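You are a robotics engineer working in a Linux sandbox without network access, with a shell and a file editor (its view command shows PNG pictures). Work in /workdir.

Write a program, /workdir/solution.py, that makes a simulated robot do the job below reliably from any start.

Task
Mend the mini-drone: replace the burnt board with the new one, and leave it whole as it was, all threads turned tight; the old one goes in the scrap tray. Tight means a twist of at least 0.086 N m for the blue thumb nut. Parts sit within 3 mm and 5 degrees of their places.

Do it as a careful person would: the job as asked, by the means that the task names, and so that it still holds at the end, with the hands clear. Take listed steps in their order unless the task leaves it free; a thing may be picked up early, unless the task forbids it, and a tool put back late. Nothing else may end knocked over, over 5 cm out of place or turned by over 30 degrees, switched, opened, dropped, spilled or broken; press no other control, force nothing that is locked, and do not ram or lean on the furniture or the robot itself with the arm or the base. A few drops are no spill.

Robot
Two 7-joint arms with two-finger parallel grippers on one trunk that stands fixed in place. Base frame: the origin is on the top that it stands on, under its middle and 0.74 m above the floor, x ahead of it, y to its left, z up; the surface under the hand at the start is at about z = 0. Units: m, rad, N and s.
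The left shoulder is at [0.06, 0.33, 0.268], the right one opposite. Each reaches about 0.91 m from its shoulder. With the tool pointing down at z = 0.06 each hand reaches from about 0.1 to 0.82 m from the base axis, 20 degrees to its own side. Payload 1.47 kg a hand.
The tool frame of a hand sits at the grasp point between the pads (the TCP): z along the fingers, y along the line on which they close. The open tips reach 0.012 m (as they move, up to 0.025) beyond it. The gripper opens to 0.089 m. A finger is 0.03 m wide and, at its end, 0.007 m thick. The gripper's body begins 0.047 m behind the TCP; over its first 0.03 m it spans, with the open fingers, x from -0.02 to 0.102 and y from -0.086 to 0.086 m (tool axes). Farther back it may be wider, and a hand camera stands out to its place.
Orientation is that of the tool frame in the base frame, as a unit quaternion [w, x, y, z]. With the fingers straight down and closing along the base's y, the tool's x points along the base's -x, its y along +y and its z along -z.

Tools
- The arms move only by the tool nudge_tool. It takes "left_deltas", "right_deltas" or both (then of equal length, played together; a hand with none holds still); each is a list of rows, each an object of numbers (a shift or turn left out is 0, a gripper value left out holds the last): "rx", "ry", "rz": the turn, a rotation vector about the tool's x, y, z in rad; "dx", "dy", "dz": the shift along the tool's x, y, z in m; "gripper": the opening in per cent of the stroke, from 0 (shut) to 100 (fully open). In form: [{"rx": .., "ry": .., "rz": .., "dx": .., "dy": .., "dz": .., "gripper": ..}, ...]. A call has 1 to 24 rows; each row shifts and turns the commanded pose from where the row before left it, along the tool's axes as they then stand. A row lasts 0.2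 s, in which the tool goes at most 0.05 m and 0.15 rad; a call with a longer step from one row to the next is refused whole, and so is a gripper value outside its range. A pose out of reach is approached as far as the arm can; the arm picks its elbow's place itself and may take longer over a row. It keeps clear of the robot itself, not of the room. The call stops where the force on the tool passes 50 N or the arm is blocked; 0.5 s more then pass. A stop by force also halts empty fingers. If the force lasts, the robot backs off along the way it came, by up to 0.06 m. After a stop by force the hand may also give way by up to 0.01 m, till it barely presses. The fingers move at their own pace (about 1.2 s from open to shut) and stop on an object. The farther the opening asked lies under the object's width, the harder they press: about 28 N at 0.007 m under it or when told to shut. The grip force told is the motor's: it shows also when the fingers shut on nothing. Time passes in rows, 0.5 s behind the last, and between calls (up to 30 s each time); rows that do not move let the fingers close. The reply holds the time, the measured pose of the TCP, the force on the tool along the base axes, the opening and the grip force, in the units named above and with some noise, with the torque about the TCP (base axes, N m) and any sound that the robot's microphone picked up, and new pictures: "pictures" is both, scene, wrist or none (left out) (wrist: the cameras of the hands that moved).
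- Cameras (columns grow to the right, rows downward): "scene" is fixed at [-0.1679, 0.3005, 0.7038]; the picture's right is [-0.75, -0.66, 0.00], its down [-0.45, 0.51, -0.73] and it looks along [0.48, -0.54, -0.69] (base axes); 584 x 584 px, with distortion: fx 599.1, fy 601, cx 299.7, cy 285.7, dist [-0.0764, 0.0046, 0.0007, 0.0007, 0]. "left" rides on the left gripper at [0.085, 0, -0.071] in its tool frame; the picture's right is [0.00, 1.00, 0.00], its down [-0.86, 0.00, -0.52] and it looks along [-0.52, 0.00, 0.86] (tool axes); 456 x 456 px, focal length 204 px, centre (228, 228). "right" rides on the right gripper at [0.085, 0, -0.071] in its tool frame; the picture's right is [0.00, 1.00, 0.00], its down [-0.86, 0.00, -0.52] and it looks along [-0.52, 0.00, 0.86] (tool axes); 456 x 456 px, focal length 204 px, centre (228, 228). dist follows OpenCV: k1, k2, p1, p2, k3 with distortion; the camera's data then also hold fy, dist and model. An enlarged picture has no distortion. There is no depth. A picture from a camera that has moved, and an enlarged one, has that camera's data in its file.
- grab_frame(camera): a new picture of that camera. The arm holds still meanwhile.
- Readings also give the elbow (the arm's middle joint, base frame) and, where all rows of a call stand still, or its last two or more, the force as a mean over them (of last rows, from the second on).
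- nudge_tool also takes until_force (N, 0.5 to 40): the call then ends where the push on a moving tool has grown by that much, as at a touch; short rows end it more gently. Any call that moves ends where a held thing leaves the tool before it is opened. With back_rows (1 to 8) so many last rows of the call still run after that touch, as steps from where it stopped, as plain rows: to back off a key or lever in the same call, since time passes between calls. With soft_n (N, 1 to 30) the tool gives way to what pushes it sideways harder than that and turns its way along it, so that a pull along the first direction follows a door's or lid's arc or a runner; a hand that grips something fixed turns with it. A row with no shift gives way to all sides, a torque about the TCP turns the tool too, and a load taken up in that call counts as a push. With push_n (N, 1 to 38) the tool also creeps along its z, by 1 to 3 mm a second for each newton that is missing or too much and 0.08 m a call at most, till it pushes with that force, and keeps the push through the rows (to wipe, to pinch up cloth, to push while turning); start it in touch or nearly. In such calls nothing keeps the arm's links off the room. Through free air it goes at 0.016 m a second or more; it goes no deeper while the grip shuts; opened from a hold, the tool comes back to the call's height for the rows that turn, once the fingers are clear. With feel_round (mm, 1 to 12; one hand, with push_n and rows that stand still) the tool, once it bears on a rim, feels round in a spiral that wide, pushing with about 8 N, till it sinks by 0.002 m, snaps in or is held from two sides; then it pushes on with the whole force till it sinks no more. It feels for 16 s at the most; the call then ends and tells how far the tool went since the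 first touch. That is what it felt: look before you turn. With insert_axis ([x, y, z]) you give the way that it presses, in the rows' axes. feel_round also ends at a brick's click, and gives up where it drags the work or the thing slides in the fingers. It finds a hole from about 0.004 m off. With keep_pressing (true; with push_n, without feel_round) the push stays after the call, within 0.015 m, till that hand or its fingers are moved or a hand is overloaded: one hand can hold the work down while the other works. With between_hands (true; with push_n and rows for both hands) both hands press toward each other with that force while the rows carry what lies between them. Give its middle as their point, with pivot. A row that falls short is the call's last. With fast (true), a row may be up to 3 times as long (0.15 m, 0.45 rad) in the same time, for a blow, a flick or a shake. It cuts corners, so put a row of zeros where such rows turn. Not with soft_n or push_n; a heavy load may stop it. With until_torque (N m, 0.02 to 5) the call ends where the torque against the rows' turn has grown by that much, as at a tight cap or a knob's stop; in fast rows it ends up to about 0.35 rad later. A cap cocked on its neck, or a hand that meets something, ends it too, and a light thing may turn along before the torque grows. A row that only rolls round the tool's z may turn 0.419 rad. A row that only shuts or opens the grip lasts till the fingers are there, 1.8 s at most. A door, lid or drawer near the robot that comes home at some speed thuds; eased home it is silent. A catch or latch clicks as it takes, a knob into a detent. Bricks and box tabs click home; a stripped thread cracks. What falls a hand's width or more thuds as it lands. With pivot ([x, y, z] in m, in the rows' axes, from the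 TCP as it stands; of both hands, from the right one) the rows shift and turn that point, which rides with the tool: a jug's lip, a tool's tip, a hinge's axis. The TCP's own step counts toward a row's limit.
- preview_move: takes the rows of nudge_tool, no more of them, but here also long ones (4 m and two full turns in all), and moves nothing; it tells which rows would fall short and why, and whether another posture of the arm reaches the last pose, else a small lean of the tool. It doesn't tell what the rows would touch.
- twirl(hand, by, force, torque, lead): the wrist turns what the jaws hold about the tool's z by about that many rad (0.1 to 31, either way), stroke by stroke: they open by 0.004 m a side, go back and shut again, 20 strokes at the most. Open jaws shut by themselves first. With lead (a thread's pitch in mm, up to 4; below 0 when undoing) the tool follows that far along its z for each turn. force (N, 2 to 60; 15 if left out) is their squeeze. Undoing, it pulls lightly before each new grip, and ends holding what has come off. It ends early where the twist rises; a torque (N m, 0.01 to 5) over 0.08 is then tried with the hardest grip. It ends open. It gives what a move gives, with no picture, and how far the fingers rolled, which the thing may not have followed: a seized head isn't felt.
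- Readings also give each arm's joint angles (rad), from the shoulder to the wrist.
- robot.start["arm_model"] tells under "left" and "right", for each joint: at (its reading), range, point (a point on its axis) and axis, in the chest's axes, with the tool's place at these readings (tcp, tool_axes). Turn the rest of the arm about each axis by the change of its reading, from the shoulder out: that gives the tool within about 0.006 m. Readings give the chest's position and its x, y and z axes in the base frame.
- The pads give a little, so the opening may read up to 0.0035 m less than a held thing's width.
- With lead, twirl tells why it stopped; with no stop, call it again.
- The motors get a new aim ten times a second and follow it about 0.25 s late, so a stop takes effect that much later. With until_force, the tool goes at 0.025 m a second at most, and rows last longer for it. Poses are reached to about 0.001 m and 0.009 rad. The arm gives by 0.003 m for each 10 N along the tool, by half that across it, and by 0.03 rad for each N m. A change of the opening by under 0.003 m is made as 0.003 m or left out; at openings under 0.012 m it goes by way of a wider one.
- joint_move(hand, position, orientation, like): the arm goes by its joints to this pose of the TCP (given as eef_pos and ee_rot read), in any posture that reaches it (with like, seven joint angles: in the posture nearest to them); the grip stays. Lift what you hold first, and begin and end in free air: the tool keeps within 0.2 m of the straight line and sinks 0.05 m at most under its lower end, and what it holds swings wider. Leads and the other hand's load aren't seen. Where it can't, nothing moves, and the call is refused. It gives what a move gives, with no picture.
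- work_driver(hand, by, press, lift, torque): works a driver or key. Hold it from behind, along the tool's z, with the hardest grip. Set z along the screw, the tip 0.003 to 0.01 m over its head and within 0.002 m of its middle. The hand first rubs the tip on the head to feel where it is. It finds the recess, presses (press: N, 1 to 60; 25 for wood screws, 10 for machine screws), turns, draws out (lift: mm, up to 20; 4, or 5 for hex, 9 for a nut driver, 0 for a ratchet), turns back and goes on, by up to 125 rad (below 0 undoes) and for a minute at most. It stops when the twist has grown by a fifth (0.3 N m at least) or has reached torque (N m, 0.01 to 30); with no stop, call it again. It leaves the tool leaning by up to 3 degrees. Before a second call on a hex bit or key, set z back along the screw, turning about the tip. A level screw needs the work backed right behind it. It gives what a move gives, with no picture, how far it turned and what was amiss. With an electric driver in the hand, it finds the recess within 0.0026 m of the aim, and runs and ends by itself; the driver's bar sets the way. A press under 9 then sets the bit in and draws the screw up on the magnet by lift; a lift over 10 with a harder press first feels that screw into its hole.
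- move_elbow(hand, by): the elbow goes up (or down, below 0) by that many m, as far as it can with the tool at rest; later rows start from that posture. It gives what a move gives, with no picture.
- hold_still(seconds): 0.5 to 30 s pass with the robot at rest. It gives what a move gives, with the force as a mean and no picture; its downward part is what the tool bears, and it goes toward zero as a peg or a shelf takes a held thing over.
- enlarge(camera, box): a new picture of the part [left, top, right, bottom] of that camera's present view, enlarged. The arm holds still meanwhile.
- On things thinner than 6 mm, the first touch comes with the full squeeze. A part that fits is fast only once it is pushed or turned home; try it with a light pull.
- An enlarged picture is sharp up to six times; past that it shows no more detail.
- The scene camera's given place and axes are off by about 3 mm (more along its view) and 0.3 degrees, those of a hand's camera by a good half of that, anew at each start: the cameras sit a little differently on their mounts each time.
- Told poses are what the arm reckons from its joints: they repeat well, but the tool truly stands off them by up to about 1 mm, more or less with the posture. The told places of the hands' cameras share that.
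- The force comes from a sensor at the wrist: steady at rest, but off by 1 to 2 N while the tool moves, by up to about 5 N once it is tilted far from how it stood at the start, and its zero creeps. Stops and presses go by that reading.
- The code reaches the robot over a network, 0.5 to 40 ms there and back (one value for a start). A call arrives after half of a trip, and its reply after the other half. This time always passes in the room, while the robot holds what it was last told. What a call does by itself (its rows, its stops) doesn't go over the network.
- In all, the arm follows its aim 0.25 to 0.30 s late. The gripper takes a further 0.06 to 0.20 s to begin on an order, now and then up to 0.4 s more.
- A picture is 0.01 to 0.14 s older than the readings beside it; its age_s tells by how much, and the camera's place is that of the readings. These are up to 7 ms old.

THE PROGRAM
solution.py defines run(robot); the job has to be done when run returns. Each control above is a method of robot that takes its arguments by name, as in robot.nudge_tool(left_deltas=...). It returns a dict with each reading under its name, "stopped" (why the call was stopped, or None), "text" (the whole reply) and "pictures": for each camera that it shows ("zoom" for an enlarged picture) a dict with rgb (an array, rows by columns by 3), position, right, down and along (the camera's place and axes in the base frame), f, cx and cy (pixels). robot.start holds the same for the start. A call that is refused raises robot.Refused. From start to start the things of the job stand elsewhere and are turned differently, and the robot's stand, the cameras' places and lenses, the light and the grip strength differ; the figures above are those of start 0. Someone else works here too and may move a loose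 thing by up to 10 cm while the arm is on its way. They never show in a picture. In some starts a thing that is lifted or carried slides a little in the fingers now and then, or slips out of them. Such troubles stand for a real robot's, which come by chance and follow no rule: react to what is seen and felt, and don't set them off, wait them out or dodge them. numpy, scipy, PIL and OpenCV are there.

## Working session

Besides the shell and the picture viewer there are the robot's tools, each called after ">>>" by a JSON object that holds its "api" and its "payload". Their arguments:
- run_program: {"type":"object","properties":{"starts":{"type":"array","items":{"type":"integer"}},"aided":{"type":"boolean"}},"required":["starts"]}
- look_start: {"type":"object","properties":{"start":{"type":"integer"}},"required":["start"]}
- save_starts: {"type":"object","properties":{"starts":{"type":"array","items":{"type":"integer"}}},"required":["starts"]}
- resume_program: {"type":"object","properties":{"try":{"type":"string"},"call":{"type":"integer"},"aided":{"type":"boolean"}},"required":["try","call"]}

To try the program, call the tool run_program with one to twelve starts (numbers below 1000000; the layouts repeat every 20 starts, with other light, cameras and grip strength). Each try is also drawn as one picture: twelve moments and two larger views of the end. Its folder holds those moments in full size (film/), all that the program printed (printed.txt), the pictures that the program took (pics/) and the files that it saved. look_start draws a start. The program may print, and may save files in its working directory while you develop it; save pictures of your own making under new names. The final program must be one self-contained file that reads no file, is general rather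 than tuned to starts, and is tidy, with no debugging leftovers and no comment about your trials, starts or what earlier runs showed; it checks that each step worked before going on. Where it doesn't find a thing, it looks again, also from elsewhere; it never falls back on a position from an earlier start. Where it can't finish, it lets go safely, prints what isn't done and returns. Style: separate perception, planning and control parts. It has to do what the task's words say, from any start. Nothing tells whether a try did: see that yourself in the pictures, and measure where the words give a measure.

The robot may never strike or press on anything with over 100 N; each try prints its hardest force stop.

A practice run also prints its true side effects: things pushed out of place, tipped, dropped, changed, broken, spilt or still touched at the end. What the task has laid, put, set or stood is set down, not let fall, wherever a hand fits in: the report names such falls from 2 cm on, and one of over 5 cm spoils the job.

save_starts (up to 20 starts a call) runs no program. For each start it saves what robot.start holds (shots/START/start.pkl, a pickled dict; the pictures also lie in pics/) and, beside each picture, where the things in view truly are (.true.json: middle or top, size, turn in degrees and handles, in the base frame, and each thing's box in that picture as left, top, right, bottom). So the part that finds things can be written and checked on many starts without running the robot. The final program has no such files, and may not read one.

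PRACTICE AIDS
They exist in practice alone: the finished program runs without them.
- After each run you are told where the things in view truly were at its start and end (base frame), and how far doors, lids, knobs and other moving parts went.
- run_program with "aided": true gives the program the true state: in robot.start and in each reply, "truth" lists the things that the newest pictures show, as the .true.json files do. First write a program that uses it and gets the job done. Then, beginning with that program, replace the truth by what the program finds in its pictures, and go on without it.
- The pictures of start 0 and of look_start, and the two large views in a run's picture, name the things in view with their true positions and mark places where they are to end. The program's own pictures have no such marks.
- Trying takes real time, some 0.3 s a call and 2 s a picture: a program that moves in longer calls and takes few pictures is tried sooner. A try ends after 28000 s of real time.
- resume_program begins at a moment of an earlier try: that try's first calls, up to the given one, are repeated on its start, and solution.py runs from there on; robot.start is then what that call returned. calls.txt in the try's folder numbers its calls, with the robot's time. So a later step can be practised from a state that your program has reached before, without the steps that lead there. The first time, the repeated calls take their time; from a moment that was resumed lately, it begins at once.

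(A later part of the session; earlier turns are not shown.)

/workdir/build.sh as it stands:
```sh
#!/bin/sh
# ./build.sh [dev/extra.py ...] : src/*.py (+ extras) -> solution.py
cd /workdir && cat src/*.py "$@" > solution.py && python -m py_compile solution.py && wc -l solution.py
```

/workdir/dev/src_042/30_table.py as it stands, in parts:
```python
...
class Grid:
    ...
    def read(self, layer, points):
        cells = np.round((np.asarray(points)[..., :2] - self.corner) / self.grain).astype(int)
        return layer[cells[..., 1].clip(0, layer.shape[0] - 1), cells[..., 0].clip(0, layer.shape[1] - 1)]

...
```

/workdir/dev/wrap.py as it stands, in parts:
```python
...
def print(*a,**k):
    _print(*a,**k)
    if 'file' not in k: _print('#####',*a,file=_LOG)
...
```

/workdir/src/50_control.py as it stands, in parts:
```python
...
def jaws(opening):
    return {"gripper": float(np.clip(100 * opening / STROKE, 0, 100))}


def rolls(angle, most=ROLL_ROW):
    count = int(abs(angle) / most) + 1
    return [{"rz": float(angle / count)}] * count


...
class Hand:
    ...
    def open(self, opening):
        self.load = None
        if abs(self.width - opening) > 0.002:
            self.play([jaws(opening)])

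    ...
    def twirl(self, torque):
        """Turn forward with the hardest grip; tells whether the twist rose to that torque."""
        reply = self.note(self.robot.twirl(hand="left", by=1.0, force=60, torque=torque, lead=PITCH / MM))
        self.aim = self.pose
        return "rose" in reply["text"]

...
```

>>> {"api": "resume_program", "payload": {"try": "042_start215", "call": 160, "aided": true}}

```text
start 215: the program ran to its end; ended at 276 s after 2 calls; force stops 0; side effects: whoop canopy is still touched; picture: runs/043_start215/film.png
truly, at the start (base frame, m): ducted frame middle [0.211, -0.156, 0.03], turned -88.0 degrees; new board middle [0.398, -0.119, 0.005], turned 22.0 degrees; drone canopy middle [0.212, -0.156, 0.043], turned -88.0 degrees; blue thumb nut middle [0.181, -0.158, 0.059], turned -88.0 degrees; blue thumb nut middle [0.243, -0.155, 0.059], turned -88.0 degrees; burnt board middle [0.212, -0.156, 0.038], turned -88.0 degrees; scrap tray top [0.28, -0.35, 0.004], turned -93.0 degrees; mini-drone leaflet middle [0.611, -0.158, 0.133], turned -90.0 degrees; lithium cell middle [0.379, 0.143, 0.041], turned -90.0 degrees; spares pad middle [0.28, 0.01, 0.004], turned -86.0 degrees; lithium cell middle [0.431, 0.143, 0.041], turned -90.0 degrees; scrap tray middle [0.28, -0.35, 0.011], turned -93.0 degrees; lithium cell middle [0.379, 0.195, 0.041], turned -90.0 degrees; lithium cell middle [0.431, 0.195, 0.041], turned -90.0 degrees; red socket cap middle [0.293, 0.16, 0.014], turned -90.0 degrees; cell stand middle [0.405, 0.195, 0.009], turned -90.0 degrees
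truly, at the end (base frame, m): ducted frame middle [0.209, -0.153, 0.03], turned -76.0 degrees; new board middle [0.398, -0.119, 0.005], turned 22.0 degrees; drone canopy middle [0.21, -0.152, 0.043], turned -76.0 degrees; blue thumb nut middle [0.19, -0.018, 0.006], turned -7.0 degrees; blue thumb nut middle [0.358, -0.164, 0.006], turned 105.0 degrees; scrap tray top [0.28, -0.35, 0.004], turned -93.0 degrees; spares pad middle [0.28, 0.01, 0.004], turned -86.0 degrees; scrap tray middle [0.28, -0.35, 0.011], turned -93.0 degrees; lithium cell middle [0.379, 0.143, 0.041], turned -90.0 degrees; lithium cell middle [0.431, 0.143, 0.041], turned -90.0 degrees; lithium cell middle [0.379, 0.195, 0.041], turned -90.0 degrees; mini-drone leaflet middle [0.611, -0.158, 0.133], turned -90.0 degrees; cell stand middle [0.405, 0.195, 0.009], turned -90.0 degrees; lithium cell middle [0.431, 0.195, 0.041], turned -90.0 degrees; lithium cell middle [0.379, 0.247, 0.041], turned -90.0 degrees
[0.2098, -0.1521, 0.0624] 0.0452
left ducted frame [0.209, -0.153, 0.03] -76.0 0 [0.0, 0.061]
left drone canopy [0.21, -0.152, 0.043] -76.0 0 [0.033, 0.053]
left burnt board [0.212, -0.152, 0.038] -76.0 0 [0.033, 0.042]
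scene ducted frame [0.209, -0.153, 0.03] -76.0 0 [0.0, 0.061]
scene drone canopy [0.21, -0.152, 0.043] -76.0 0 [0.033, 0.053]
scene burnt board [0.212, -0.152, 0.038] -76.0 0 [0.033, 0.042]
```

>>> {"api": "resume_program", "payload": {"try": "042_start215", "call": 162, "aided": true}}

```text
start 215: the program ran to its end; ended at 278 s after 2 calls; force stops 0; side effects: whoop canopy is still touched; picture: runs/044_start215/film.png
truly, at the start (base frame, m): ducted frame middle [0.211, -0.156, 0.03], turned -88.0 degrees; new board middle [0.398, -0.119, 0.005], turned 22.0 degrees; drone canopy middle [0.212, -0.156, 0.043], turned -88.0 degrees; blue thumb nut middle [0.181, -0.158, 0.059], turned -88.0 degrees; blue thumb nut middle [0.243, -0.155, 0.059], turned -88.0 degrees; burnt board middle [0.212, -0.156, 0.038], turned -88.0 degrees; scrap tray top [0.28, -0.35, 0.004], turned -93.0 degrees; mini-drone leaflet middle [0.611, -0.158, 0.133], turned -90.0 degrees; lithium cell middle [0.379, 0.143, 0.041], turned -90.0 degrees; spares pad middle [0.28, 0.01, 0.004], turned -86.0 degrees; lithium cell middle [0.431, 0.143, 0.041], turned -90.0 degrees; scrap tray middle [0.28, -0.35, 0.011], turned -93.0 degrees; lithium cell middle [0.379, 0.195, 0.041], turned -90.0 degrees; lithium cell middle [0.431, 0.195, 0.041], turned -90.0 degrees; red socket cap middle [0.293, 0.16, 0.014], turned -90.0 degrees; cell stand middle [0.405, 0.195, 0.009], turned -90.0 degrees
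truly, at the end (base frame, m): ducted frame middle [0.209, -0.152, 0.03], turned -76.0 degrees; new board middle [0.398, -0.119, 0.005], turned 22.0 degrees; drone canopy middle [0.209, -0.152, 0.076], turned -76.0 degrees; blue thumb nut middle [0.19, -0.018, 0.006], turned -7.0 degrees; blue thumb nut middle [0.358, -0.164, 0.006], turned 105.0 degrees; scrap tray top [0.28, -0.35, 0.004], turned -93.0 degrees; spares pad middle [0.28, 0.01, 0.004], turned -86.0 degrees; scrap tray middle [0.28, -0.35, 0.011], turned -93.0 degrees; lithium cell middle [0.379, 0.143, 0.041], turned -90.0 degrees; lithium cell middle [0.431, 0.143, 0.041], turned -90.0 degrees; lithium cell middle [0.379, 0.195, 0.041], turned -90.0 degrees; mini-drone leaflet middle [0.611, -0.158, 0.133], turned -90.0 degrees; cell stand middle [0.405, 0.195, 0.009], turned -90.0 degrees; lithium cell middle [0.431, 0.195, 0.041], turned -90.0 degrees; lithium cell middle [0.379, 0.247, 0.041], turned -90.0 degrees
[0.2097, -0.152, 0.0955] 0.0452
left ducted frame [0.209, -0.152, 0.03] -76.0 0 [0.0, 0.061]
left drone canopy [0.209, -0.152, 0.076] -76.0 0 [0.066, 0.086]
scene ducted frame [0.209, -0.152, 0.03] -76.0 0 [0.0, 0.061]
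scene drone canopy [0.209, -0.152, 0.076] -76.0 0 [0.066, 0.086]
```

```bash
cd /workdir && cat > dev/x10.py <<'EOF'

def run(robot):
    print(robot.start.get('text','')[:1500])
    for cam in ('scene',):
        r=robot.grab_frame(camera=cam)
        for t in r['truth']+robot.grab_frame(camera='left')['truth']:
            if t['name'] in('ducted frame','burnt board','drone canopy','blue thumb nut'): print(t['name'],t['centre'],t['yaw'],t['tilt'],t['foot_top_z'])
EOF
./build.sh dev/x10.py
```

```text
1939 solution.py
```

>>> {"api": "resume_program", "payload": {"try": "042_start215", "call": 48, "aided": true}}

```text
start 215: the program ran to its end; ended at 80 s after 2 calls; force stops 0; side effects: whoop nut is still touched; picture: runs/045_start215/film.png
truly, at the start (base frame, m): ducted frame middle [0.211, -0.156, 0.03], turned -88.0 degrees; new board middle [0.398, -0.119, 0.005], turned 22.0 degrees; drone canopy middle [0.212, -0.156, 0.043], turned -88.0 degrees; blue thumb nut middle [0.181, -0.158, 0.059], turned -88.0 degrees; blue thumb nut middle [0.243, -0.155, 0.059], turned -88.0 degrees; burnt board middle [0.212, -0.156, 0.038], turned -88.0 degrees; scrap tray top [0.28, -0.35, 0.004], turned -93.0 degrees; mini-drone leaflet middle [0.611, -0.158, 0.133], turned -90.0 degrees; lithium cell middle [0.379, 0.143, 0.041], turned -90.0 degrees; spares pad middle [0.28, 0.01, 0.004], turned -86.0 degrees; lithium cell middle [0.431, 0.143, 0.041], turned -90.0 degrees; scrap tray middle [0.28, -0.35, 0.011], turned -93.0 degrees; lithium cell middle [0.379, 0.195, 0.041], turned -90.0 degrees; lithium cell middle [0.431, 0.195, 0.041], turned -90.0 degrees; red socket cap middle [0.293, 0.16, 0.014], turned -90.0 degrees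; cell stand middle [0.405, 0.195, 0.009], turned -90.0 degrees
truly, at the end (base frame, m): ducted frame middle [0.21, -0.156, 0.03], turned -87.0 degrees; new board middle [0.398, -0.119, 0.005], turned 22.0 degrees; drone canopy middle [0.211, -0.156, 0.043], turned -87.0 degrees; blue thumb nut middle [0.18, -0.158, 0.061], turned 86.0 degrees; blue thumb nut middle [0.242, -0.155, 0.059], turned -87.0 degrees; scrap tray top [0.28, -0.35, 0.004], turned -93.0 degrees; spares pad middle [0.28, 0.01, 0.004], turned -86.0 degrees; scrap tray middle [0.28, -0.35, 0.011], turned -93.0 degrees; brass thumb nut middle [0.237, 0.16, 0.012], turned 90.0 degrees; lithium cell middle [0.379, 0.143, 0.041], turned -90.0 degrees; small parts board middle [0.265, 0.195, 0.01], turned -90.0 degrees; lithium cell middle [0.431, 0.143, 0.041], turned -90.0 degrees; brass thumb nut middle [0.237, 0.23, 0.012], turned 90.0 degrees; mini-drone leaflet middle [0.611, -0.158, 0.133], turned -90.0 degrees; cell stand middle [0.405, 0.195, 0.009], turned -90.0 degrees; lithium cell middle [0.431, 0.195, 0.041], turned -90.0 degrees
t: 80.3
left_eef_pos: [0.1802, -0.1573, 0.0817]
left_ee_rot: [0.001, 0.383, 0.924, 0.002]
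left_ft_force: [-0.2, 0.0, 0.0]
left_mean force: [-0.17, 0.05, -0.05]
left_ft_torque: [-0.03, 0.01, 0.0]
left_grip_width: 0.0157
left_grasp_force: 27.6
left_joint angles: [0.56, 0.442, 0.812, 2.08, -0.45, 0.801, -2.281]
left_elbow: [0.174, 0.2138, 0.5181]
right_eef_pos: [0.2979, -0.3295, 0.8701]
right_ee_rot: [0.0, 0.783, 0.001, 0.622]
right_ft_force: [-0.6, 0.1, 0.1]
right_mean force: [-0.63, 0.01, -0.01]
right_ft_torque: [-0.01, -0.01, -0.02]
right_grip_width: 0.0887
right_grasp_force: 0.0
right_joint angles: [0.017, -0.702, -0.002, 1.302, -0.014, 1.201, 0.005]
right_elbow: [-0.089, -0.333, 0.5259]
left joints allow a turn about the tool's z of: [1.047, -5.76]
chest position: [0.0, -0.0, 0.2679]
chest axes: [[1.0, 0.0, 0.0], [0.0, 1.0, 0.0], [0.0, 0.0, 1.0]]
ducted frame [0.21, -0.156, 0.03] -87.0 0 [0.0, 0.061]
drone canopy [0.211, -0.156, 0.043] -87.0 0 [0.033, 0.053]
blue thumb nut [0.18, -0.158, 0.061] 86.0 0 [0.055, 0.067]
blue thumb nut [0.242, -0.155, 0.059] -87.0 0 [0.053, 0.065]
burnt board [0.212, -0.156, 0.038] -87.0 0 [0.033, 0.042]
ducted frame [0.21, -0.156, 0.03] -87.0 0 [0.0, 0.061]
drone canopy [0.211, -0.156, 0.043] -87.0 0 [0.033, 0.053]
blue thumb nut [0.18, -0.158, 0.061] 86.0 0 [0.055, 0.067]
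blue thumb nut [0.242, -0.155, 0.059] -87.0 0 [0.053, 0.065]
burnt board [0.212, -0.156, 0.038] -87.0 0 [0.033, 0.042]
```

>>> {"api": "resume_program", "payload": {"try": "042_start215", "call": 50, "aided": true}}

```text
start 215: the program ran to its end; ended at 85 s after 2 calls; force stops 0; side effects: whoop nut is still touched; picture: runs/046_start215/film.png
truly, at the start (base frame, m): ducted frame middle [0.211, -0.156, 0.03], turned -88.0 degrees; new board middle [0.398, -0.119, 0.005], turned 22.0 degrees; drone canopy middle [0.212, -0.156, 0.043], turned -88.0 degrees; blue thumb nut middle [0.181, -0.158, 0.059], turned -88.0 degrees; blue thumb nut middle [0.243, -0.155, 0.059], turned -88.0 degrees; burnt board middle [0.212, -0.156, 0.038], turned -88.0 degrees; scrap tray top [0.28, -0.35, 0.004], turned -93.0 degrees; mini-drone leaflet middle [0.611, -0.158, 0.133], turned -90.0 degrees; lithium cell middle [0.379, 0.143, 0.041], turned -90.0 degrees; spares pad middle [0.28, 0.01, 0.004], turned -86.0 degrees; lithium cell middle [0.431, 0.143, 0.041], turned -90.0 degrees; scrap tray middle [0.28, -0.35, 0.011], turned -93.0 degrees; lithium cell middle [0.379, 0.195, 0.041], turned -90.0 degrees; lithium cell middle [0.431, 0.195, 0.041], turned -90.0 degrees; red socket cap middle [0.293, 0.16, 0.014], turned -90.0 degrees; cell stand middle [0.405, 0.195, 0.009], turned -90.0 degrees
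truly, at the end (base frame, m): ducted frame middle [0.212, -0.148, 0.033], turned -81.0 degrees; new board middle [0.398, -0.119, 0.005], turned 22.0 degrees; drone canopy middle [0.212, -0.148, 0.046], turned -81.0 degrees; blue thumb nut middle [0.182, -0.153, 0.064], turned 30.0 degrees; blue thumb nut middle [0.243, -0.143, 0.062], turned -81.0 degrees; burnt board middle [0.215, -0.148, 0.041], turned -81.0 degrees; scrap tray top [0.28, -0.35, 0.004], turned -93.0 degrees; spares pad middle [0.28, 0.01, 0.004], turned -86.0 degrees; scrap tray middle [0.28, -0.35, 0.011], turned -93.0 degrees; lithium cell middle [0.379, 0.143, 0.041], turned -90.0 degrees; lithium cell middle [0.431, 0.143, 0.041], turned -90.0 degrees; lithium cell middle [0.379, 0.195, 0.041], turned -90.0 degrees; mini-drone leaflet middle [0.611, -0.158, 0.133], turned -90.0 degrees; cell stand middle [0.405, 0.195, 0.009], turned -90.0 degrees; lithium cell middle [0.431, 0.195, 0.041], turned -90.0 degrees
t: 85.2
left_eef_pos: [0.1808, -0.1582, 0.0827]
left_ee_rot: [-0.001, 0.804, 0.595, -0.002]
left_ft_force: [-0.1, 0.1, -0.1]
left_ft_torque: [-0.05, 0.06, 0.01]
left_grip_width: 0.0157
left_grasp_force: 27.9
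left_joint angles: [1.314, 0.309, 0.014, 2.094, 0.0, 0.737, 2.601]
left_elbow: [0.0951, 0.1952, 0.5309]
right_eef_pos: [0.2978, -0.3298, 0.8702]
right_ee_rot: [0.0, 0.783, 0.001, 0.622]
right_ft_force: [-0.6, -0.1, 0.0]
right_ft_torque: [0.0, -0.02, 0.01]
right_grip_width: 0.0887
right_grasp_force: 0.1
right_joint angles: [0.017, -0.702, -0.002, 1.302, -0.014, 1.201, 0.005]
right_elbow: [-0.089, -0.333, 0.5262]
left joints allow a turn about the tool's z of: [6.283, -0.524]
chest position: [0.0, -0.0, 0.2679]
chest axes: [[1.0, 0.0, 0.0], [0.0, 1.0, 0.0], [0.0, 0.0, 1.0]]
ducted frame [0.212, -0.148, 0.033] -81.0 0 [0.003, 0.064]
drone canopy [0.212, -0.148, 0.046] -81.0 0 [0.036, 0.056]
blue thumb nut [0.182, -0.153, 0.064] 30.0 0 [0.058, 0.071]
blue thumb nut [0.243, -0.143, 0.062] -81.0 0 [0.056, 0.068]
ducted frame [0.212, -0.148, 0.033] -81.0 0 [0.003, 0.064]
drone canopy [0.212, -0.148, 0.046] -81.0 0 [0.036, 0.056]
blue thumb nut [0.182, -0.153, 0.064] 30.0 0 [0.058, 0.07]
blue thumb nut [0.243, -0.143, 0.062] -81.0 0 [0.056, 0.068]
burnt board [0.215, -0.148, 0.041] -81.0 0 [0.036, 0.045]
```

```bash
cd /workdir && cat > dev/x10.py <<'EOF'

def run(robot):
    print(' | '.join(l for l in robot.start.get('text','').split('\n') if not l.startswith(('right','chest')))[:900])
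    for k in range(3):
        r=robot.grab_frame(camera='left')
        print([(t['name'][:6],t['centre'],t['yaw'],t['tilt']) for t in r['truth'] if t['name'] in('ducted frame','burnt board','blue thumb nut')])
        r=robot.hold_still(seconds=0.5); print(r['t'],r['left_eef_pos'],r['left_ft_force'],r['left_ft_torque'],r['left_grip_width'])
EOF
./build.sh dev/x10.py
```

```text
1939 solution.py
```

>>> {"api": "resume_program", "payload": {"try": "042_start215", "call": 49, "aided": true}}

```text
start 215: the program ran to its end; ended at 87 s after 6 calls; force stops 0; side effects: whoop nut is still touched; picture: runs/047_start215/film.png
truly, at the start (base frame, m): ducted frame middle [0.211, -0.156, 0.03], turned -88.0 degrees; new board middle [0.398, -0.119, 0.005], turned 22.0 degrees; drone canopy middle [0.212, -0.156, 0.043], turned -88.0 degrees; blue thumb nut middle [0.181, -0.158, 0.059], turned -88.0 degrees; blue thumb nut middle [0.243, -0.155, 0.059], turned -88.0 degrees; burnt board middle [0.212, -0.156, 0.038], turned -88.0 degrees; scrap tray top [0.28, -0.35, 0.004], turned -93.0 degrees; mini-drone leaflet middle [0.611, -0.158, 0.133], turned -90.0 degrees; lithium cell middle [0.379, 0.143, 0.041], turned -90.0 degrees; spares pad middle [0.28, 0.01, 0.004], turned -86.0 degrees; lithium cell middle [0.431, 0.143, 0.041], turned -90.0 degrees; scrap tray middle [0.28, -0.35, 0.011], turned -93.0 degrees; lithium cell middle [0.379, 0.195, 0.041], turned -90.0 degrees; lithium cell middle [0.431, 0.195, 0.041], turned -90.0 degrees; red socket cap middle [0.293, 0.16, 0.014], turned -90.0 degrees; cell stand middle [0.405, 0.195, 0.009], turned -90.0 degrees
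truly, at the end (base frame, m): ducted frame middle [0.212, -0.148, 0.03], turned -81.0 degrees; new board middle [0.398, -0.119, 0.005], turned 22.0 degrees; drone canopy middle [0.212, -0.147, 0.043], turned -81.0 degrees; blue thumb nut middle [0.182, -0.152, 0.061], turned 30.0 degrees; blue thumb nut middle [0.244, -0.142, 0.059], turned -81.0 degrees; burnt board middle [0.215, -0.147, 0.038], turned -81.0 degrees; scrap tray top [0.28, -0.35, 0.004], turned -93.0 degrees; spares pad middle [0.28, 0.01, 0.004], turned -86.0 degrees; scrap tray middle [0.28, -0.35, 0.011], turned -93.0 degrees; lithium cell middle [0.379, 0.143, 0.041], turned -90.0 degrees; lithium cell middle [0.431, 0.143, 0.041], turned -90.0 degrees; lithium cell middle [0.379, 0.195, 0.041], turned -90.0 degrees; mini-drone leaflet middle [0.611, -0.158, 0.133], turned -90.0 degrees; cell stand middle [0.405, 0.195, 0.009], turned -90.0 degrees; lithium cell middle [0.431, 0.195, 0.041], turned -90.0 degrees
t: 83.6 | left_eef_pos: [0.1811, -0.1576, 0.0795] | left_ee_rot: [-0.001, 0.803, 0.596, -0.001] | left_ft_force: [0.6, 1.6, 3.1] | left_ft_torque: [-0.01, -0.02, -0.01] | left_grip_width: 0.0157 | left_grasp_force: 27.9 | left_joint angles: [1.316, 0.314, 0.01, 2.098, -0.003, 0.728, 2.608] | left_elbow: [0.0951, 0.1942, 0.5299] | left joints allow a turn about the tool's z of: [6.283, -0.524]
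[('ducted', [0.212, -0.148, 0.03], -81.0, 0), ('blue t', [0.182, -0.152, 0.061], 30.0, 0), ('blue t', [0.244, -0.142, 0.059], -81.0, 0), ('burnt ', [0.215, -0.147, 0.038], -81.0, 0)]
84.7 [0.1812, -0.1576, 0.0795] [0.9, 1.0, 2.7] [-0.01, 0.0, 0.0] 0.0157
[('ducted', [0.212, -0.148, 0.03], -81.0, 0), ('blue t', [0.182, -0.152, 0.061], 30.0, 0), ('blue t', [0.244, -0.142, 0.059], -81.0, 0), ('burnt ', [0.215, -0.147, 0.038], -81.0, 0)]
85.8 [0.1812, -0.1576, 0.0795] [0.9, 1.0, 2.7] [0.0, -0.01, -0.01] 0.0157
[('ducted', [0.212, -0.148, 0.03], -81.0, 0), ('blue t', [0.182, -0.152, 0.061], 30.0, 0), ('blue t', [0.244, -0.142, 0.059], -81.0, 0), ('burnt ', [0.215, -0.147, 0.038], -81.0, 0)]
86.9 [0.1812, -0.1576, 0.0795] [1.0, 1.1, 2.8] [-0.02, 0.01, 0.0] 0.0157
```

>>> {"api": "resume_program", "payload": {"try": "042_start215", "call": 50, "aided": true}}

```text
start 215: the program ran to its end; ended at 88 s after 6 calls; force stops 0; side effects: whoop nut is still touched; picture: runs/048_start215/film.png
truly, at the start (base frame, m): ducted frame middle [0.211, -0.156, 0.03], turned -88.0 degrees; new board middle [0.398, -0.119, 0.005], turned 22.0 degrees; drone canopy middle [0.212, -0.156, 0.043], turned -88.0 degrees; blue thumb nut middle [0.181, -0.158, 0.059], turned -88.0 degrees; blue thumb nut middle [0.243, -0.155, 0.059], turned -88.0 degrees; burnt board middle [0.212, -0.156, 0.038], turned -88.0 degrees; scrap tray top [0.28, -0.35, 0.004], turned -93.0 degrees; mini-drone leaflet middle [0.611, -0.158, 0.133], turned -90.0 degrees; lithium cell middle [0.379, 0.143, 0.041], turned -90.0 degrees; spares pad middle [0.28, 0.01, 0.004], turned -86.0 degrees; lithium cell middle [0.431, 0.143, 0.041], turned -90.0 degrees; scrap tray middle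 [0.28, -0.35, 0.011], turned -93.0 degrees; lithium cell middle [0.379, 0.195, 0.041], turned -90.0 degrees; lithium cell middle [0.431, 0.195, 0.041], turned -90.0 degrees; red socket cap middle [0.293, 0.16, 0.014], turned -90.0 degrees; cell stand middle [0.405, 0.195, 0.009], turned -90.0 degrees
truly, at the end (base frame, m): ducted frame middle [0.212, -0.148, 0.033], turned -81.0 degrees; new board middle [0.398, -0.119, 0.005], turned 22.0 degrees; drone canopy middle [0.212, -0.148, 0.046], turned -81.0 degrees; blue thumb nut middle [0.182, -0.153, 0.064], turned 30.0 degrees; blue thumb nut middle [0.243, -0.143, 0.062], turned -81.0 degrees; burnt board middle [0.215, -0.148, 0.04], turned -81.0 degrees; scrap tray top [0.28, -0.35, 0.004], turned -93.0 degrees; spares pad middle [0.28, 0.01, 0.004], turned -86.0 degrees; scrap tray middle [0.28, -0.35, 0.011], turned -93.0 degrees; lithium cell middle [0.379, 0.143, 0.041], turned -90.0 degrees; lithium cell middle [0.431, 0.143, 0.041], turned -90.0 degrees; lithium cell middle [0.379, 0.195, 0.041], turned -90.0 degrees; mini-drone leaflet middle [0.611, -0.158, 0.133], turned -90.0 degrees; cell stand middle [0.405, 0.195, 0.009], turned -90.0 degrees; lithium cell middle [0.431, 0.195, 0.041], turned -90.0 degrees
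t: 85.2 | left_eef_pos: [0.1808, -0.1582, 0.0827] | left_ee_rot: [-0.001, 0.804, 0.595, -0.002] | left_ft_force: [-0.1, 0.1, -0.1] | left_ft_torque: [-0.05, 0.06, 0.01] | left_grip_width: 0.0157 | left_grasp_force: 27.9 | left_joint angles: [1.314, 0.309, 0.014, 2.094, 0.0, 0.737, 2.601] | left_elbow: [0.0951, 0.1952, 0.5309] | left joints allow a turn about the tool's z of: [6.283, -0.524]
[('ducted', [0.212, -0.148, 0.033], -81.0, 0), ('blue t', [0.182, -0.153, 0.064], 30.0, 0), ('blue t', [0.243, -0.143, 0.062], -81.0, 0), ('burnt ', [0.215, -0.148, 0.041], -81.0, 0)]
86.3 [0.1808, -0.1581, 0.0826] [-0.1, 0.0, -0.1] [-0.03, 0.06, 0.0] 0.0157
[('ducted', [0.212, -0.148, 0.033], -81.0, 0), ('blue t', [0.182, -0.153, 0.064], 30.0, 0), ('blue t', [0.243, -0.143, 0.062], -81.0, 0), ('burnt ', [0.215, -0.148, 0.04], -81.0, 0)]
87.4 [0.1808, -0.1581, 0.0826] [0.1, 0.3, 0.0] [-0.08, 0.09, 0.01] 0.0157
[('ducted', [0.212, -0.148, 0.033], -81.0, 0), ('blue t', [0.182, -0.153, 0.064], 30.0, 0), ('blue t', [0.243, -0.143, 0.062], -81.0, 0), ('burnt ', [0.215, -0.148, 0.04], -81.0, 0)]
88.5 [0.1808, -0.1581, 0.0826] [-0.1, 0.1, 0.0] [-0.04, 0.07, 0.0] 0.0157
```

```bash
cd /workdir && cat > dev/x13.py <<'EOF'

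MODE = 0
def run(robot):
    def show(tag, r):
        t=robot.grab_frame(camera='scene')['truth']+robot.grab_frame(camera='left')['truth']
        d={}
        for x in t:
            if x['name'] in('ducted frame','burnt board','blue thumb nut'): d.setdefault(x['name'][:6]+str(x['centre'][0]>0.2 and x['name'][:4]=='blue'),((np.array(x['centre'])*1e3).round().astype(int).tolist(),x['yaw']))
        print(tag,r['t'],r['left_eef_pos'],r['left_ft_force'],r['left_ft_torque'],r['left_grasp_force'],list(d.values()))
    r=robot.nudge_tool(left_deltas=[{"dz":0.003}]); show('bear',r)
    for k in range(6):
        r=robot.nudge_tool(left_deltas=rolls(-0.81)); show(k,r)
EOF
./build.sh dev/x13.py
```

```text
1944 solution.py
```

>>> {"api": "resume_program", "payload": {"try": "042_start215", "call": 48, "aided": true}}

```text
start 215: the program ran to its end; ended at 88 s after 21 calls; force stops 0; side effects: whoop nut is still touched; picture: runs/049_start215/film.png
truly, at the start (base frame, m): ducted frame middle [0.211, -0.156, 0.03], turned -88.0 degrees; new board middle [0.398, -0.119, 0.005], turned 22.0 degrees; drone canopy middle [0.212, -0.156, 0.043], turned -88.0 degrees; blue thumb nut middle [0.181, -0.158, 0.059], turned -88.0 degrees; blue thumb nut middle [0.243, -0.155, 0.059], turned -88.0 degrees; burnt board middle [0.212, -0.156, 0.038], turned -88.0 degrees; scrap tray top [0.28, -0.35, 0.004], turned -93.0 degrees; mini-drone leaflet middle [0.611, -0.158, 0.133], turned -90.0 degrees; lithium cell middle [0.379, 0.143, 0.041], turned -90.0 degrees; spares pad middle [0.28, 0.01, 0.004], turned -86.0 degrees; lithium cell middle [0.431, 0.143, 0.041], turned -90.0 degrees; scrap tray middle [0.28, -0.35, 0.011], turned -93.0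 degrees; lithium cell middle [0.379, 0.195, 0.041], turned -90.0 degrees; lithium cell middle [0.431, 0.195, 0.041], turned -90.0 degrees; red socket cap middle [0.293, 0.16, 0.014], turned -90.0 degrees; cell stand middle [0.405, 0.195, 0.009], turned -90.0 degrees
truly, at the end (base frame, m): ducted frame middle [0.213, -0.148, 0.03], turned -80.0 degrees; new board middle [0.398, -0.119, 0.005], turned 22.0 degrees; drone canopy middle [0.214, -0.148, 0.043], turned -81.0 degrees; blue thumb nut middle [0.184, -0.153, 0.061], turned 11.0 degrees; blue thumb nut middle [0.245, -0.143, 0.059], turned -80.0 degrees; burnt board middle [0.217, -0.148, 0.038], turned -80.0 degrees; scrap tray top [0.28, -0.35, 0.004], turned -93.0 degrees; spares pad middle [0.28, 0.01, 0.004], turned -86.0 degrees; scrap tray middle [0.28, -0.35, 0.011], turned -93.0 degrees; lithium cell middle [0.379, 0.143, 0.041], turned -90.0 degrees; lithium cell middle [0.431, 0.143, 0.041], turned -90.0 degrees; lithium cell middle [0.379, 0.195, 0.041], turned -90.0 degrees; mini-drone leaflet middle [0.611, -0.158, 0.133], turned -90.0 degrees; cell stand middle [0.405, 0.195, 0.009], turned -90.0 degrees; lithium cell middle [0.431, 0.195, 0.041], turned -90.0 degrees
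bear 81.0 [0.1799, -0.1572, 0.0791] [-0.4, -0.2, 0.0] [0.0, 0.0, 0.0] 27.4 [([206, -152, 30], -86.0), ([176, -154, 61], 93.0), ([238, -150, 59], -86.0)]
0 82.1 [0.1809, -0.1575, 0.0792] [0.1, 0.4, 0.3] [-0.02, -0.01, 0.02] 27.8 [([205, -155, 30], -84.0), ([175, -158, 61], 139.0), ([237, -152, 59], -84.0)]
1 83.2 [0.1804, -0.1578, 0.0793] [-0.1, -0.4, 0.1] [0.0, -0.04, 0.02] 28.1 [([206, -158, 30], -83.0), ([176, -162, 61], -175.0), ([238, -154, 59], -82.0)]
2 84.4 [0.181, -0.1576, 0.0793] [0.3, 1.1, 1.9] [-0.01, -0.02, 0.0] 27.5 [([211, -158, 30], -81.0), ([181, -163, 61], -128.0), ([242, -153, 59], -81.0), ([214, -158, 38], -81.0)]
3 85.5 [0.1809, -0.1578, 0.0794] [0.4, -0.1, 0.2] [-0.01, 0.05, 0.04] 27.7 [([214, -156, 30], -80.0), ([185, -161, 61], -82.0), ([246, -151, 59], -80.0), ([218, -156, 38], -80.0)]
4 86.5 [0.1808, -0.1575, 0.0795] [-0.3, -0.1, 0.4] [-0.03, -0.01, -0.01] 27.9 [([216, -152, 30], -80.0), ([186, -157, 61], -36.0), ([247, -146, 59], -80.0), ([219, -151, 38], -80.0)]
5 87.6 [0.1808, -0.1575, 0.0796] [0.3, 1.2, 2.9] [-0.03, -0.04, -0.01] 27.3 [([213, -148, 30], -80.0), ([184, -153, 61], 11.0), ([245, -143, 59], -80.0), ([217, -148, 38], -80.0)]
```

```bash
cd /workdir && cat > dev/x13.py <<'EOF'

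def run(robot):
    def show(tag, r):
        t=robot.grab_frame(camera='scene')['truth']+robot.grab_frame(camera='left')['truth']
        d={}
        for x in t:
            if x['name'] in('ducted frame','burnt board','blue thumb nut'): d.setdefault(x['name'][:6]+str(x['centre'][0]>0.2 and x['name'][:4]=='blue'),((np.array(x['centre'])*1e3).round().astype(int).tolist(),x['yaw']))
        print(tag,r['t'],r['left_eef_pos'],r['left_ft_force'],r['left_ft_torque'],r['left_grasp_force'],list(d.values()))
    for k in range(3):
        r=robot.hold_still(seconds=1.0); show('still',r)
    for k in range(6):
        r=robot.nudge_tool(left_deltas=[{"dz":0.001}]); show('bear',r)
    for k in range(3):
        r=robot.nudge_tool(left_deltas=rolls(-0.81)); show(k,r)
EOF
./build.sh dev/x13.py
```

```text
1946 solution.py
```

>>> {"api": "resume_program", "payload": {"try": "042_start215", "call": 48, "aided": true}}

```text
start 215: the program ran to its end; ended at 94 s after 36 calls; force stops 0; side effects: whoop nut is still touched; picture: runs/050_start215/film.png
truly, at the start (base frame, m): ducted frame middle [0.211, -0.156, 0.03], turned -88.0 degrees; new board middle [0.398, -0.119, 0.005], turned 22.0 degrees; drone canopy middle [0.212, -0.156, 0.043], turned -88.0 degrees; blue thumb nut middle [0.181, -0.158, 0.059], turned -88.0 degrees; blue thumb nut middle [0.243, -0.155, 0.059], turned -88.0 degrees; burnt board middle [0.212, -0.156, 0.038], turned -88.0 degrees; scrap tray top [0.28, -0.35, 0.004], turned -93.0 degrees; mini-drone leaflet middle [0.611, -0.158, 0.133], turned -90.0 degrees; lithium cell middle [0.379, 0.143, 0.041], turned -90.0 degrees; spares pad middle [0.28, 0.01, 0.004], turned -86.0 degrees; lithium cell middle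 [0.431, 0.143, 0.041], turned -90.0 degrees; scrap tray middle [0.28, -0.35, 0.011], turned -93.0 degrees; lithium cell middle [0.379, 0.195, 0.041], turned -90.0 degrees; lithium cell middle [0.431, 0.195, 0.041], turned -90.0 degrees; red socket cap middle [0.293, 0.16, 0.014], turned -90.0 degrees; cell stand middle [0.405, 0.195, 0.009], turned -90.0 degrees
truly, at the end (base frame, m): ducted frame middle [0.21, -0.161, 0.03], turned -84.0 degrees; new board middle [0.398, -0.119, 0.005], turned 22.0 degrees; drone canopy middle [0.21, -0.161, 0.043], turned -84.0 degrees; blue thumb nut middle [0.18, -0.164, 0.061], turned -130.0 degrees; blue thumb nut middle [0.241, -0.157, 0.059], turned -84.0 degrees; burnt board middle [0.213, -0.16, 0.038], turned -84.0 degrees; scrap tray top [0.28, -0.35, 0.004], turned -93.0 degrees; spares pad middle [0.28, 0.01, 0.004], turned -86.0 degrees; scrap tray middle [0.28, -0.35, 0.011], turned -93.0 degrees; lithium cell middle [0.379, 0.143, 0.041], turned -90.0 degrees; small parts board middle [0.265, 0.195, 0.01], turned -90.0 degrees; lithium cell middle [0.431, 0.143, 0.041], turned -90.0 degrees; lithium cell middle [0.379, 0.195, 0.041], turned -90.0 degrees; mini-drone leaflet middle [0.611, -0.158, 0.133], turned -90.0 degrees; cell stand middle [0.405, 0.195, 0.009], turned -90.0 degrees; lithium cell middle [0.431, 0.195, 0.041], turned -90.0 degrees
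still 81.8 [0.1803, -0.1572, 0.0809] [0.0, 0.1, 0.0] [-0.03, 0.07, 0.01] 28.1 [([206, -152, 32], -86.0), ([176, -154, 62], 93.0), ([238, -150, 60], -86.0)]
still 83.5 [0.1803, -0.1572, 0.0809] [0.0, 0.2, -0.1] [-0.04, 0.07, 0.0] 27.8 [([206, -152, 32], -86.0), ([176, -153, 62], 93.0), ([238, -150, 60], -86.0)]
still 85.1 [0.1803, -0.1572, 0.0809] [0.1, 0.0, -0.1] [-0.02, 0.09, 0.0] 28.1 [([206, -152, 32], -86.0), ([176, -153, 62], 93.0), ([238, -150, 60], -86.0)]
bear 86.0 [0.1803, -0.1574, 0.0804] [-0.1, 0.1, -0.1] [-0.08, -0.04, 0.0] 27.5 [([206, -152, 31], -86.0), ([176, -154, 62], 93.0), ([238, -150, 60], -86.0)]
bear 86.8 [0.1802, -0.1573, 0.0798] [-0.2, 0.4, 0.0] [-0.1, -0.06, 0.01] 27.7 [([206, -152, 31], -87.0), ([176, -154, 61], 93.0), ([238, -150, 59], -86.0)]
bear 87.7 [0.1802, -0.1577, 0.0792] [-0.5, 0.0, 0.4] [-0.03, -0.08, 0.0] 27.8 [([206, -152, 30], -86.0), ([176, -154, 61], 93.0), ([238, -150, 59], -86.0)]
bear 88.6 [0.1802, -0.1577, 0.0792] [-0.5, 0.9, 2.6] [0.0, -0.05, 0.0] 27.9 [([206, -152, 30], -86.0), ([176, -154, 61], 93.0), ([238, -150, 59], -86.0)]
bear 89.4 [0.1802, -0.1578, 0.0792] [-0.8, 2.0, 4.9] [0.02, -0.05, -0.01] 28.4 [([206, -152, 30], -86.0), ([176, -154, 61], 93.0), ([238, -150, 59], -86.0)]
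bear 90.3 [0.1806, -0.1587, 0.079] [-0.1, 0.7, 6.3] [0.05, 0.04, 0.01] 28.0 [([206, -153, 30], -86.0), ([177, -155, 61], 93.0), ([238, -151, 59], -86.0)]
0 91.4 [0.1815, -0.1581, 0.079] [0.4, 2.8, 7.4] [-0.01, 0.06, -0.02] 28.0 [([206, -156, 30], -85.0), ([176, -158, 61], 139.0), ([238, -153, 59], -85.0)]
1 92.5 [0.18, -0.1582, 0.0789] [-1.6, 1.1, 7.5] [0.1, 0.05, -0.01] 28.3 [([206, -160, 30], -85.0), ([176, -162, 61], -175.0), ([238, -157, 59], -85.0)]
2 93.5 [0.1797, -0.1585, 0.0788] [-2.2, 0.0, 7.2] [0.05, 0.01, 0.01] 28.0 [([210, -161, 30], -84.0), ([180, -164, 61], -130.0), ([241, -157, 59], -84.0), ([213, -160, 38], -84.0)]
```

```bash
cd /workdir && cat > dev/x13.py <<'EOF'

def run(robot):
    def show(tag, r):
        t=robot.grab_frame(camera='scene')['truth']+robot.grab_frame(camera='left')['truth']
        d={}
        for x in t:
            if x['name'] in('ducted frame','burnt board','blue thumb nut'): d.setdefault(x['name'][:6]+str(x['centre'][0]>0.2 and x['name'][:4]=='blue'),((np.array(x['centre'])*1e3).round().astype(int).tolist(),x['yaw']))
        print(tag,r['t'],r['left_eef_pos'],r['left_ft_force'],r['left_grip_width'],r['left_grasp_force'],list(d.values()),r['stopped'])
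    r=robot.hold_still(seconds=8.0); show('open',r)
    for k in range(4):
        r=robot.twirl(hand='left',by=-3.0,force=5,lead=-0.7); show('twirl',r)
        print(' | '.join(l for l in r['text'].split('\n') if not l.startswith(('left_','right_','chest','t:','left joints','truth','picture')))[:300])
EOF
./build.sh dev/x13.py; python - <<'EOF'
import re,glob,numpy as np
for f in sorted(glob.glob('/workdir/runs/02[567]_start*/log.txt')+glob.glob('/workdir/runs/039_start*/log.txt')):
    L=open(f).read().split('\n'); out=[]; last=None; step=''
    for i,l in enumerate(L):
        if l.startswith('#####'):
            out.append('|'); 
            if 'scrap' in l: break
        m=re.search(r'fit (canopy|board) 2 from \[(.*?)\] y(\S+) t\S+ to \[(.*?)\] y(\S+) t\S+ ([\d.]+)',l)
        if m and not (i+1<len(L) and L[i+1].strip().startswith('fit')):
            p=np.array(m.group(4).split(),float); y=float(m.group(5))
            if abs(p[2]-33)>3: continue
            if last is not None: out.append(f"{np.hypot(*(p-last[0])[:2]):.1f}/{(y-last[1]+90)%180-90:.0f}")
            last=(p,y)
    print(f.split('/')[3],' '.join(out))
EOF
```

```text
1944 solution.py
025_start20 | 1.7/-0 | 1.8/1 | 1.2/2 | 0.4/-0 |
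025_start21 | | 0.6/2 | 1.2/2 | 0.2/0 |
025_start22 | | 1.1/1 | 1.0/1 | 0.2/0 |
025_start23 | 2.5/0 | 0.4/1 | 1.7/1 | 0.5/-0 |
025_start24 | 3.2/-0 | 1.5/2 | 0.4/2 | 0.2/0 |
025_start25 | 2.6/0 | 0.9/1 | 1.1/2 | 0.5/0 |
025_start26 | 1.9/0 | 0.3/1 | 1.1/2 | 0.4/0 |
025_start27 | 2.8/0 | 1.3/1 | 1.1/1 | 0.2/-0 |
025_start28 | 1.3/0 | 1.8/3 | 1.5/2 | 0.3/0 |
025_start29 | 1.8/-0 | 1.1/1 | 1.9/1 | 0.1/0 |
025_start30 | | | | | 0.4/1 | 1.5/2 | 0.2/0 |
025_start31 | 1.1/-0 | 0.8/1 | 1.3/1 | 0.5/0 |
026_start32 | 2.9/0 | 0.5/1 | 0.2/1 | 0.4/0 |
026_start33 | 1.1/0 | 1.2/1 | 1.0/2 | 0.8/0 |
026_start34 | 3.0/-0 | 1.5/2 | 1.7/1 | | 0.3/0 |
026_start35 | 0.4/0 | 1.5/1 | 0.5/1 | 0.3/0 |
026_start36 | 1.4/-0 | 0.2/2 | 1.6/1 | 0.3/0 |
026_start37 | 0.6/0 | 0.9/1 | 0.8/2 | 0.3/0 |
026_start38 | 0.6/-0 | 0.7/2 | 0.1/1 | 0.4/0 |
026_start39 | 1.5/0 | 1.2/1 | 1.7/1 | | 0.1/0 |
026_start41 | 0.4/-0 | 1.1/1 | 1.3/3 | 0.2/0 |
026_start44 | 1.1/-0 | 0.7/2 | 1.0/1 | 0.1/0 |
026_start49 | 0.9/-0 | 0.5/1 | 1.7/2 | 0.5/-0 |
026_start64 | | 0.7/1 | 1.4/2 | 0.4/0 |
039_start103 | | 1.4/2 | 0.1/1 | 0.5/-0 |
039_start112 | | 0.6/2 | 0.6/2 | 0.9/0 |
039_start113 | 1.5/-0 | 0.9/0 | 0.9/1 | 0.2/-0 |
```

>>> {"api": "resume_program", "payload": {"try": "042_start215", "call": 47, "aided": true}}

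```text
start 215: the program ran to its end; ended at 167 s after 15 calls; force stops 0; side effects: none; picture: runs/051_start215/film.png
truly, at the start (base frame, m): ducted frame middle [0.211, -0.156, 0.03], turned -88.0 degrees; new board middle [0.398, -0.119, 0.005], turned 22.0 degrees; drone canopy middle [0.212, -0.156, 0.043], turned -88.0 degrees; blue thumb nut middle [0.181, -0.158, 0.059], turned -88.0 degrees; blue thumb nut middle [0.243, -0.155, 0.059], turned -88.0 degrees; burnt board middle [0.212, -0.156, 0.038], turned -88.0 degrees; scrap tray top [0.28, -0.35, 0.004], turned -93.0 degrees; mini-drone leaflet middle [0.611, -0.158, 0.133], turned -90.0 degrees; lithium cell middle [0.379, 0.143, 0.041], turned -90.0 degrees; spares pad middle [0.28, 0.01, 0.004], turned -86.0 degrees; lithium cell middle [0.431, 0.143, 0.041], turned -90.0 degrees; scrap tray middle [0.28, -0.35, 0.011], turned -93.0 degrees; lithium cell middle [0.379, 0.195, 0.041], turned -90.0 degrees; lithium cell middle [0.431, 0.195, 0.041], turned -90.0 degrees; red socket cap middle [0.293, 0.16, 0.014], turned -90.0 degrees; cell stand middle [0.405, 0.195, 0.009], turned -90.0 degrees
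truly, at the end (base frame, m): ducted frame middle [0.212, -0.157, 0.03], turned -85.0 degrees; new board middle [0.398, -0.119, 0.005], turned 22.0 degrees; drone canopy middle [0.213, -0.157, 0.043], turned -85.0 degrees; blue thumb nut middle [0.182, -0.16, 0.062], turned 55.0 degrees; blue thumb nut middle [0.244, -0.154, 0.059], turned -85.0 degrees; burnt board middle [0.213, -0.157, 0.038], turned -85.0 degrees; scrap tray top [0.28, -0.35, 0.004], turned -93.0 degrees; spares pad middle [0.28, 0.01, 0.004], turned -86.0 degrees; scrap tray middle [0.28, -0.35, 0.011], turned -93.0 degrees; lithium cell middle [0.379, 0.143, 0.041], turned -90.0 degrees; lithium cell middle [0.431, 0.143, 0.041], turned -90.0 degrees; lithium cell middle [0.379, 0.195, 0.041], turned -90.0 degrees; mini-drone leaflet middle [0.611, -0.158, 0.133], turned -90.0 degrees; cell stand middle [0.405, 0.195, 0.009], turned -90.0 degrees; lithium cell middle [0.431, 0.195, 0.041], turned -90.0 degrees
open 87.4 [0.1811, -0.1578, 0.082] [-0.1, 0.1, 0.0] 0.0255 0.1 [([210, -156, 30], -87.0), ([180, -158, 61], 86.0), ([242, -155, 59], -87.0), ([212, -156, 38], -87.0)] None
twirl 99.0 [0.1807, -0.1576, 0.0823] [0.0, 0.1, 0.2] 0.0249 0.1 [([210, -156, 30], -86.0), ([180, -158, 61], -102.0), ([242, -154, 59], -86.0), ([211, -155, 38], -86.0)] None
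fingers rolled: -3.002 | strokes: 2
twirl 121.1 [0.181, -0.1582, 0.0824] [0.2, 0.2, 0.0] 0.0249 0.0 [([210, -156, 30], -86.0), ([180, -158, 61], 70.0), ([242, -154, 59], -86.0), ([211, -156, 38], -86.0)] None
fingers rolled: -3.002 | strokes: 3
twirl 139.7 [0.182, -0.1589, 0.0834] [0.0, 0.2, 0.0] 0.0249 0.1 [([211, -157, 30], -85.0), ([181, -159, 62], -117.0), ([243, -154, 59], -85.0), ([212, -156, 38], -85.0)] None
fingers rolled: -3.002 | strokes: 2
twirl 166.5 [0.1823, -0.1595, 0.0845] [0.0, 0.1, 0.0] 0.0249 0.1 [([212, -157, 30], -85.0), ([182, -160, 62], 55.0), ([244, -154, 59], -85.0), ([213, -157, 38], -85.0)] None
fingers rolled: -3.002 | strokes: 3
```

```bash
cd /workdir && cat > dev/x13.py <<'EOF'

def run(robot):
    def show(tag, r):
        t=robot.grab_frame(camera='scene')['truth']+robot.grab_frame(camera='left')['truth']
        d={}
        for x in t:
            if x['name'] in('ducted frame','burnt board','blue thumb nut'): d.setdefault(x['name'][:6]+str(x['centre'][0]>0.2 and x['name'][:4]=='blue'),((np.array(x['centre'])*1e3).round().astype(int).tolist(),x['yaw']))
        print(tag,r['t'],r['left_eef_pos'],r['left_ft_force'],r['left_grip_width'],r['left_grasp_force'],list(d.values()),r['stopped'])
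    r=robot.hold_still(seconds=8.0); show('open',r)
    r=robot.nudge_tool(left_deltas=[jaws(0)]); show('shut',r)
    for k in range(4):
        r=robot.hold_still(seconds=1.0); show('still',r)
    r=robot.nudge_tool(left_deltas=[{"dz":0.003}]+rolls(-4.8)); show('roll',r)
EOF
./build.sh dev/x13.py
```

```text
1945 solution.py
```

>>> {"api": "resume_program", "payload": {"try": "042_start215", "call": 47, "aided": true}}

```text
start 215: the program ran to its end; ended at 99 s after 21 calls; force stops 0; side effects: whoop nut is still touched; picture: runs/052_start215/film.png
truly, at the start (base frame, m): ducted frame middle [0.211, -0.156, 0.03], turned -88.0 degrees; new board middle [0.398, -0.119, 0.005], turned 22.0 degrees; drone canopy middle [0.212, -0.156, 0.043], turned -88.0 degrees; blue thumb nut middle [0.181, -0.158, 0.059], turned -88.0 degrees; blue thumb nut middle [0.243, -0.155, 0.059], turned -88.0 degrees; burnt board middle [0.212, -0.156, 0.038], turned -88.0 degrees; scrap tray top [0.28, -0.35, 0.004], turned -93.0 degrees; mini-drone leaflet middle [0.611, -0.158, 0.133], turned -90.0 degrees; lithium cell middle [0.379, 0.143, 0.041], turned -90.0 degrees; spares pad middle [0.28, 0.01, 0.004], turned -86.0 degrees; lithium cell middle [0.431, 0.143, 0.041], turned -90.0 degrees; scrap tray middle [0.28, -0.35, 0.011], turned -93.0 degrees; lithium cell middle [0.379, 0.195, 0.041], turned -90.0 degrees; lithium cell middle [0.431, 0.195, 0.041], turned -90.0 degrees; red socket cap middle [0.293, 0.16, 0.014], turned -90.0 degrees; cell stand middle [0.405, 0.195, 0.009], turned -90.0 degrees
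truly, at the end (base frame, m): ducted frame middle [0.211, -0.157, 0.03], turned -87.0 degrees; new board middle [0.398, -0.119, 0.005], turned 22.0 degrees; drone canopy middle [0.212, -0.157, 0.043], turned -87.0 degrees; blue thumb nut middle [0.181, -0.159, 0.061], turned 1.0 degrees; blue thumb nut middle [0.243, -0.155, 0.059], turned -87.0 degrees; burnt board middle [0.212, -0.157, 0.038], turned -87.0 degrees; scrap tray top [0.28, -0.35, 0.004], turned -93.0 degrees; spares pad middle [0.28, 0.01, 0.004], turned -86.0 degrees; scrap tray middle [0.28, -0.35, 0.011], turned -93.0 degrees; lithium cell middle [0.379, 0.143, 0.041], turned -90.0 degrees; lithium cell middle [0.431, 0.143, 0.041], turned -90.0 degrees; lithium cell middle [0.379, 0.195, 0.041], turned -90.0 degrees; mini-drone leaflet middle [0.611, -0.158, 0.133], turned -90.0 degrees; cell stand middle [0.405, 0.195, 0.009], turned -90.0 degrees; lithium cell middle [0.431, 0.195, 0.041], turned -90.0 degrees
open 87.4 [0.1811, -0.1578, 0.082] [-0.1, 0.1, 0.0] 0.0255 0.1 [([210, -156, 30], -87.0), ([180, -158, 61], 86.0), ([242, -155, 59], -87.0), ([212, -156, 38], -87.0)] None
shut 88.9 [0.1811, -0.1578, 0.082] [-0.1, 0.0, 0.2] 0.0157 28.1 [([211, -156, 30], -87.0), ([181, -158, 61], 86.0), ([243, -154, 59], -87.0)] None
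still 90.5 [0.1811, -0.1578, 0.082] [0.0, 0.1, 0.3] 0.0157 27.7 [([211, -156, 30], -87.0), ([181, -158, 61], 86.0), ([243, -154, 59], -87.0)] None
still 92.2 [0.1811, -0.1578, 0.082] [0.0, -0.1, 0.2] 0.0157 27.9 [([211, -156, 30], -87.0), ([181, -158, 61], 86.0), ([243, -154, 59], -87.0)] None
still 93.8 [0.1811, -0.1578, 0.082] [0.1, -0.2, 0.2] 0.0157 28.2 [([211, -156, 30], -87.0), ([181, -158, 61], 86.0), ([243, -154, 59], -87.0)] None
still 95.5 [0.1811, -0.1578, 0.082] [0.1, 0.1, 0.2] 0.0157 27.6 [([211, -156, 30], -87.0), ([181, -158, 61], 86.0), ([243, -154, 59], -87.0)] None
roll 98.7 [0.1807, -0.1585, 0.0824] [-0.3, 0.7, 5.2] 0.0157 27.9 [([211, -157, 30], -87.0), ([181, -159, 61], 1.0), ([243, -155, 59], -87.0), ([212, -157, 38], -87.0)] None
```

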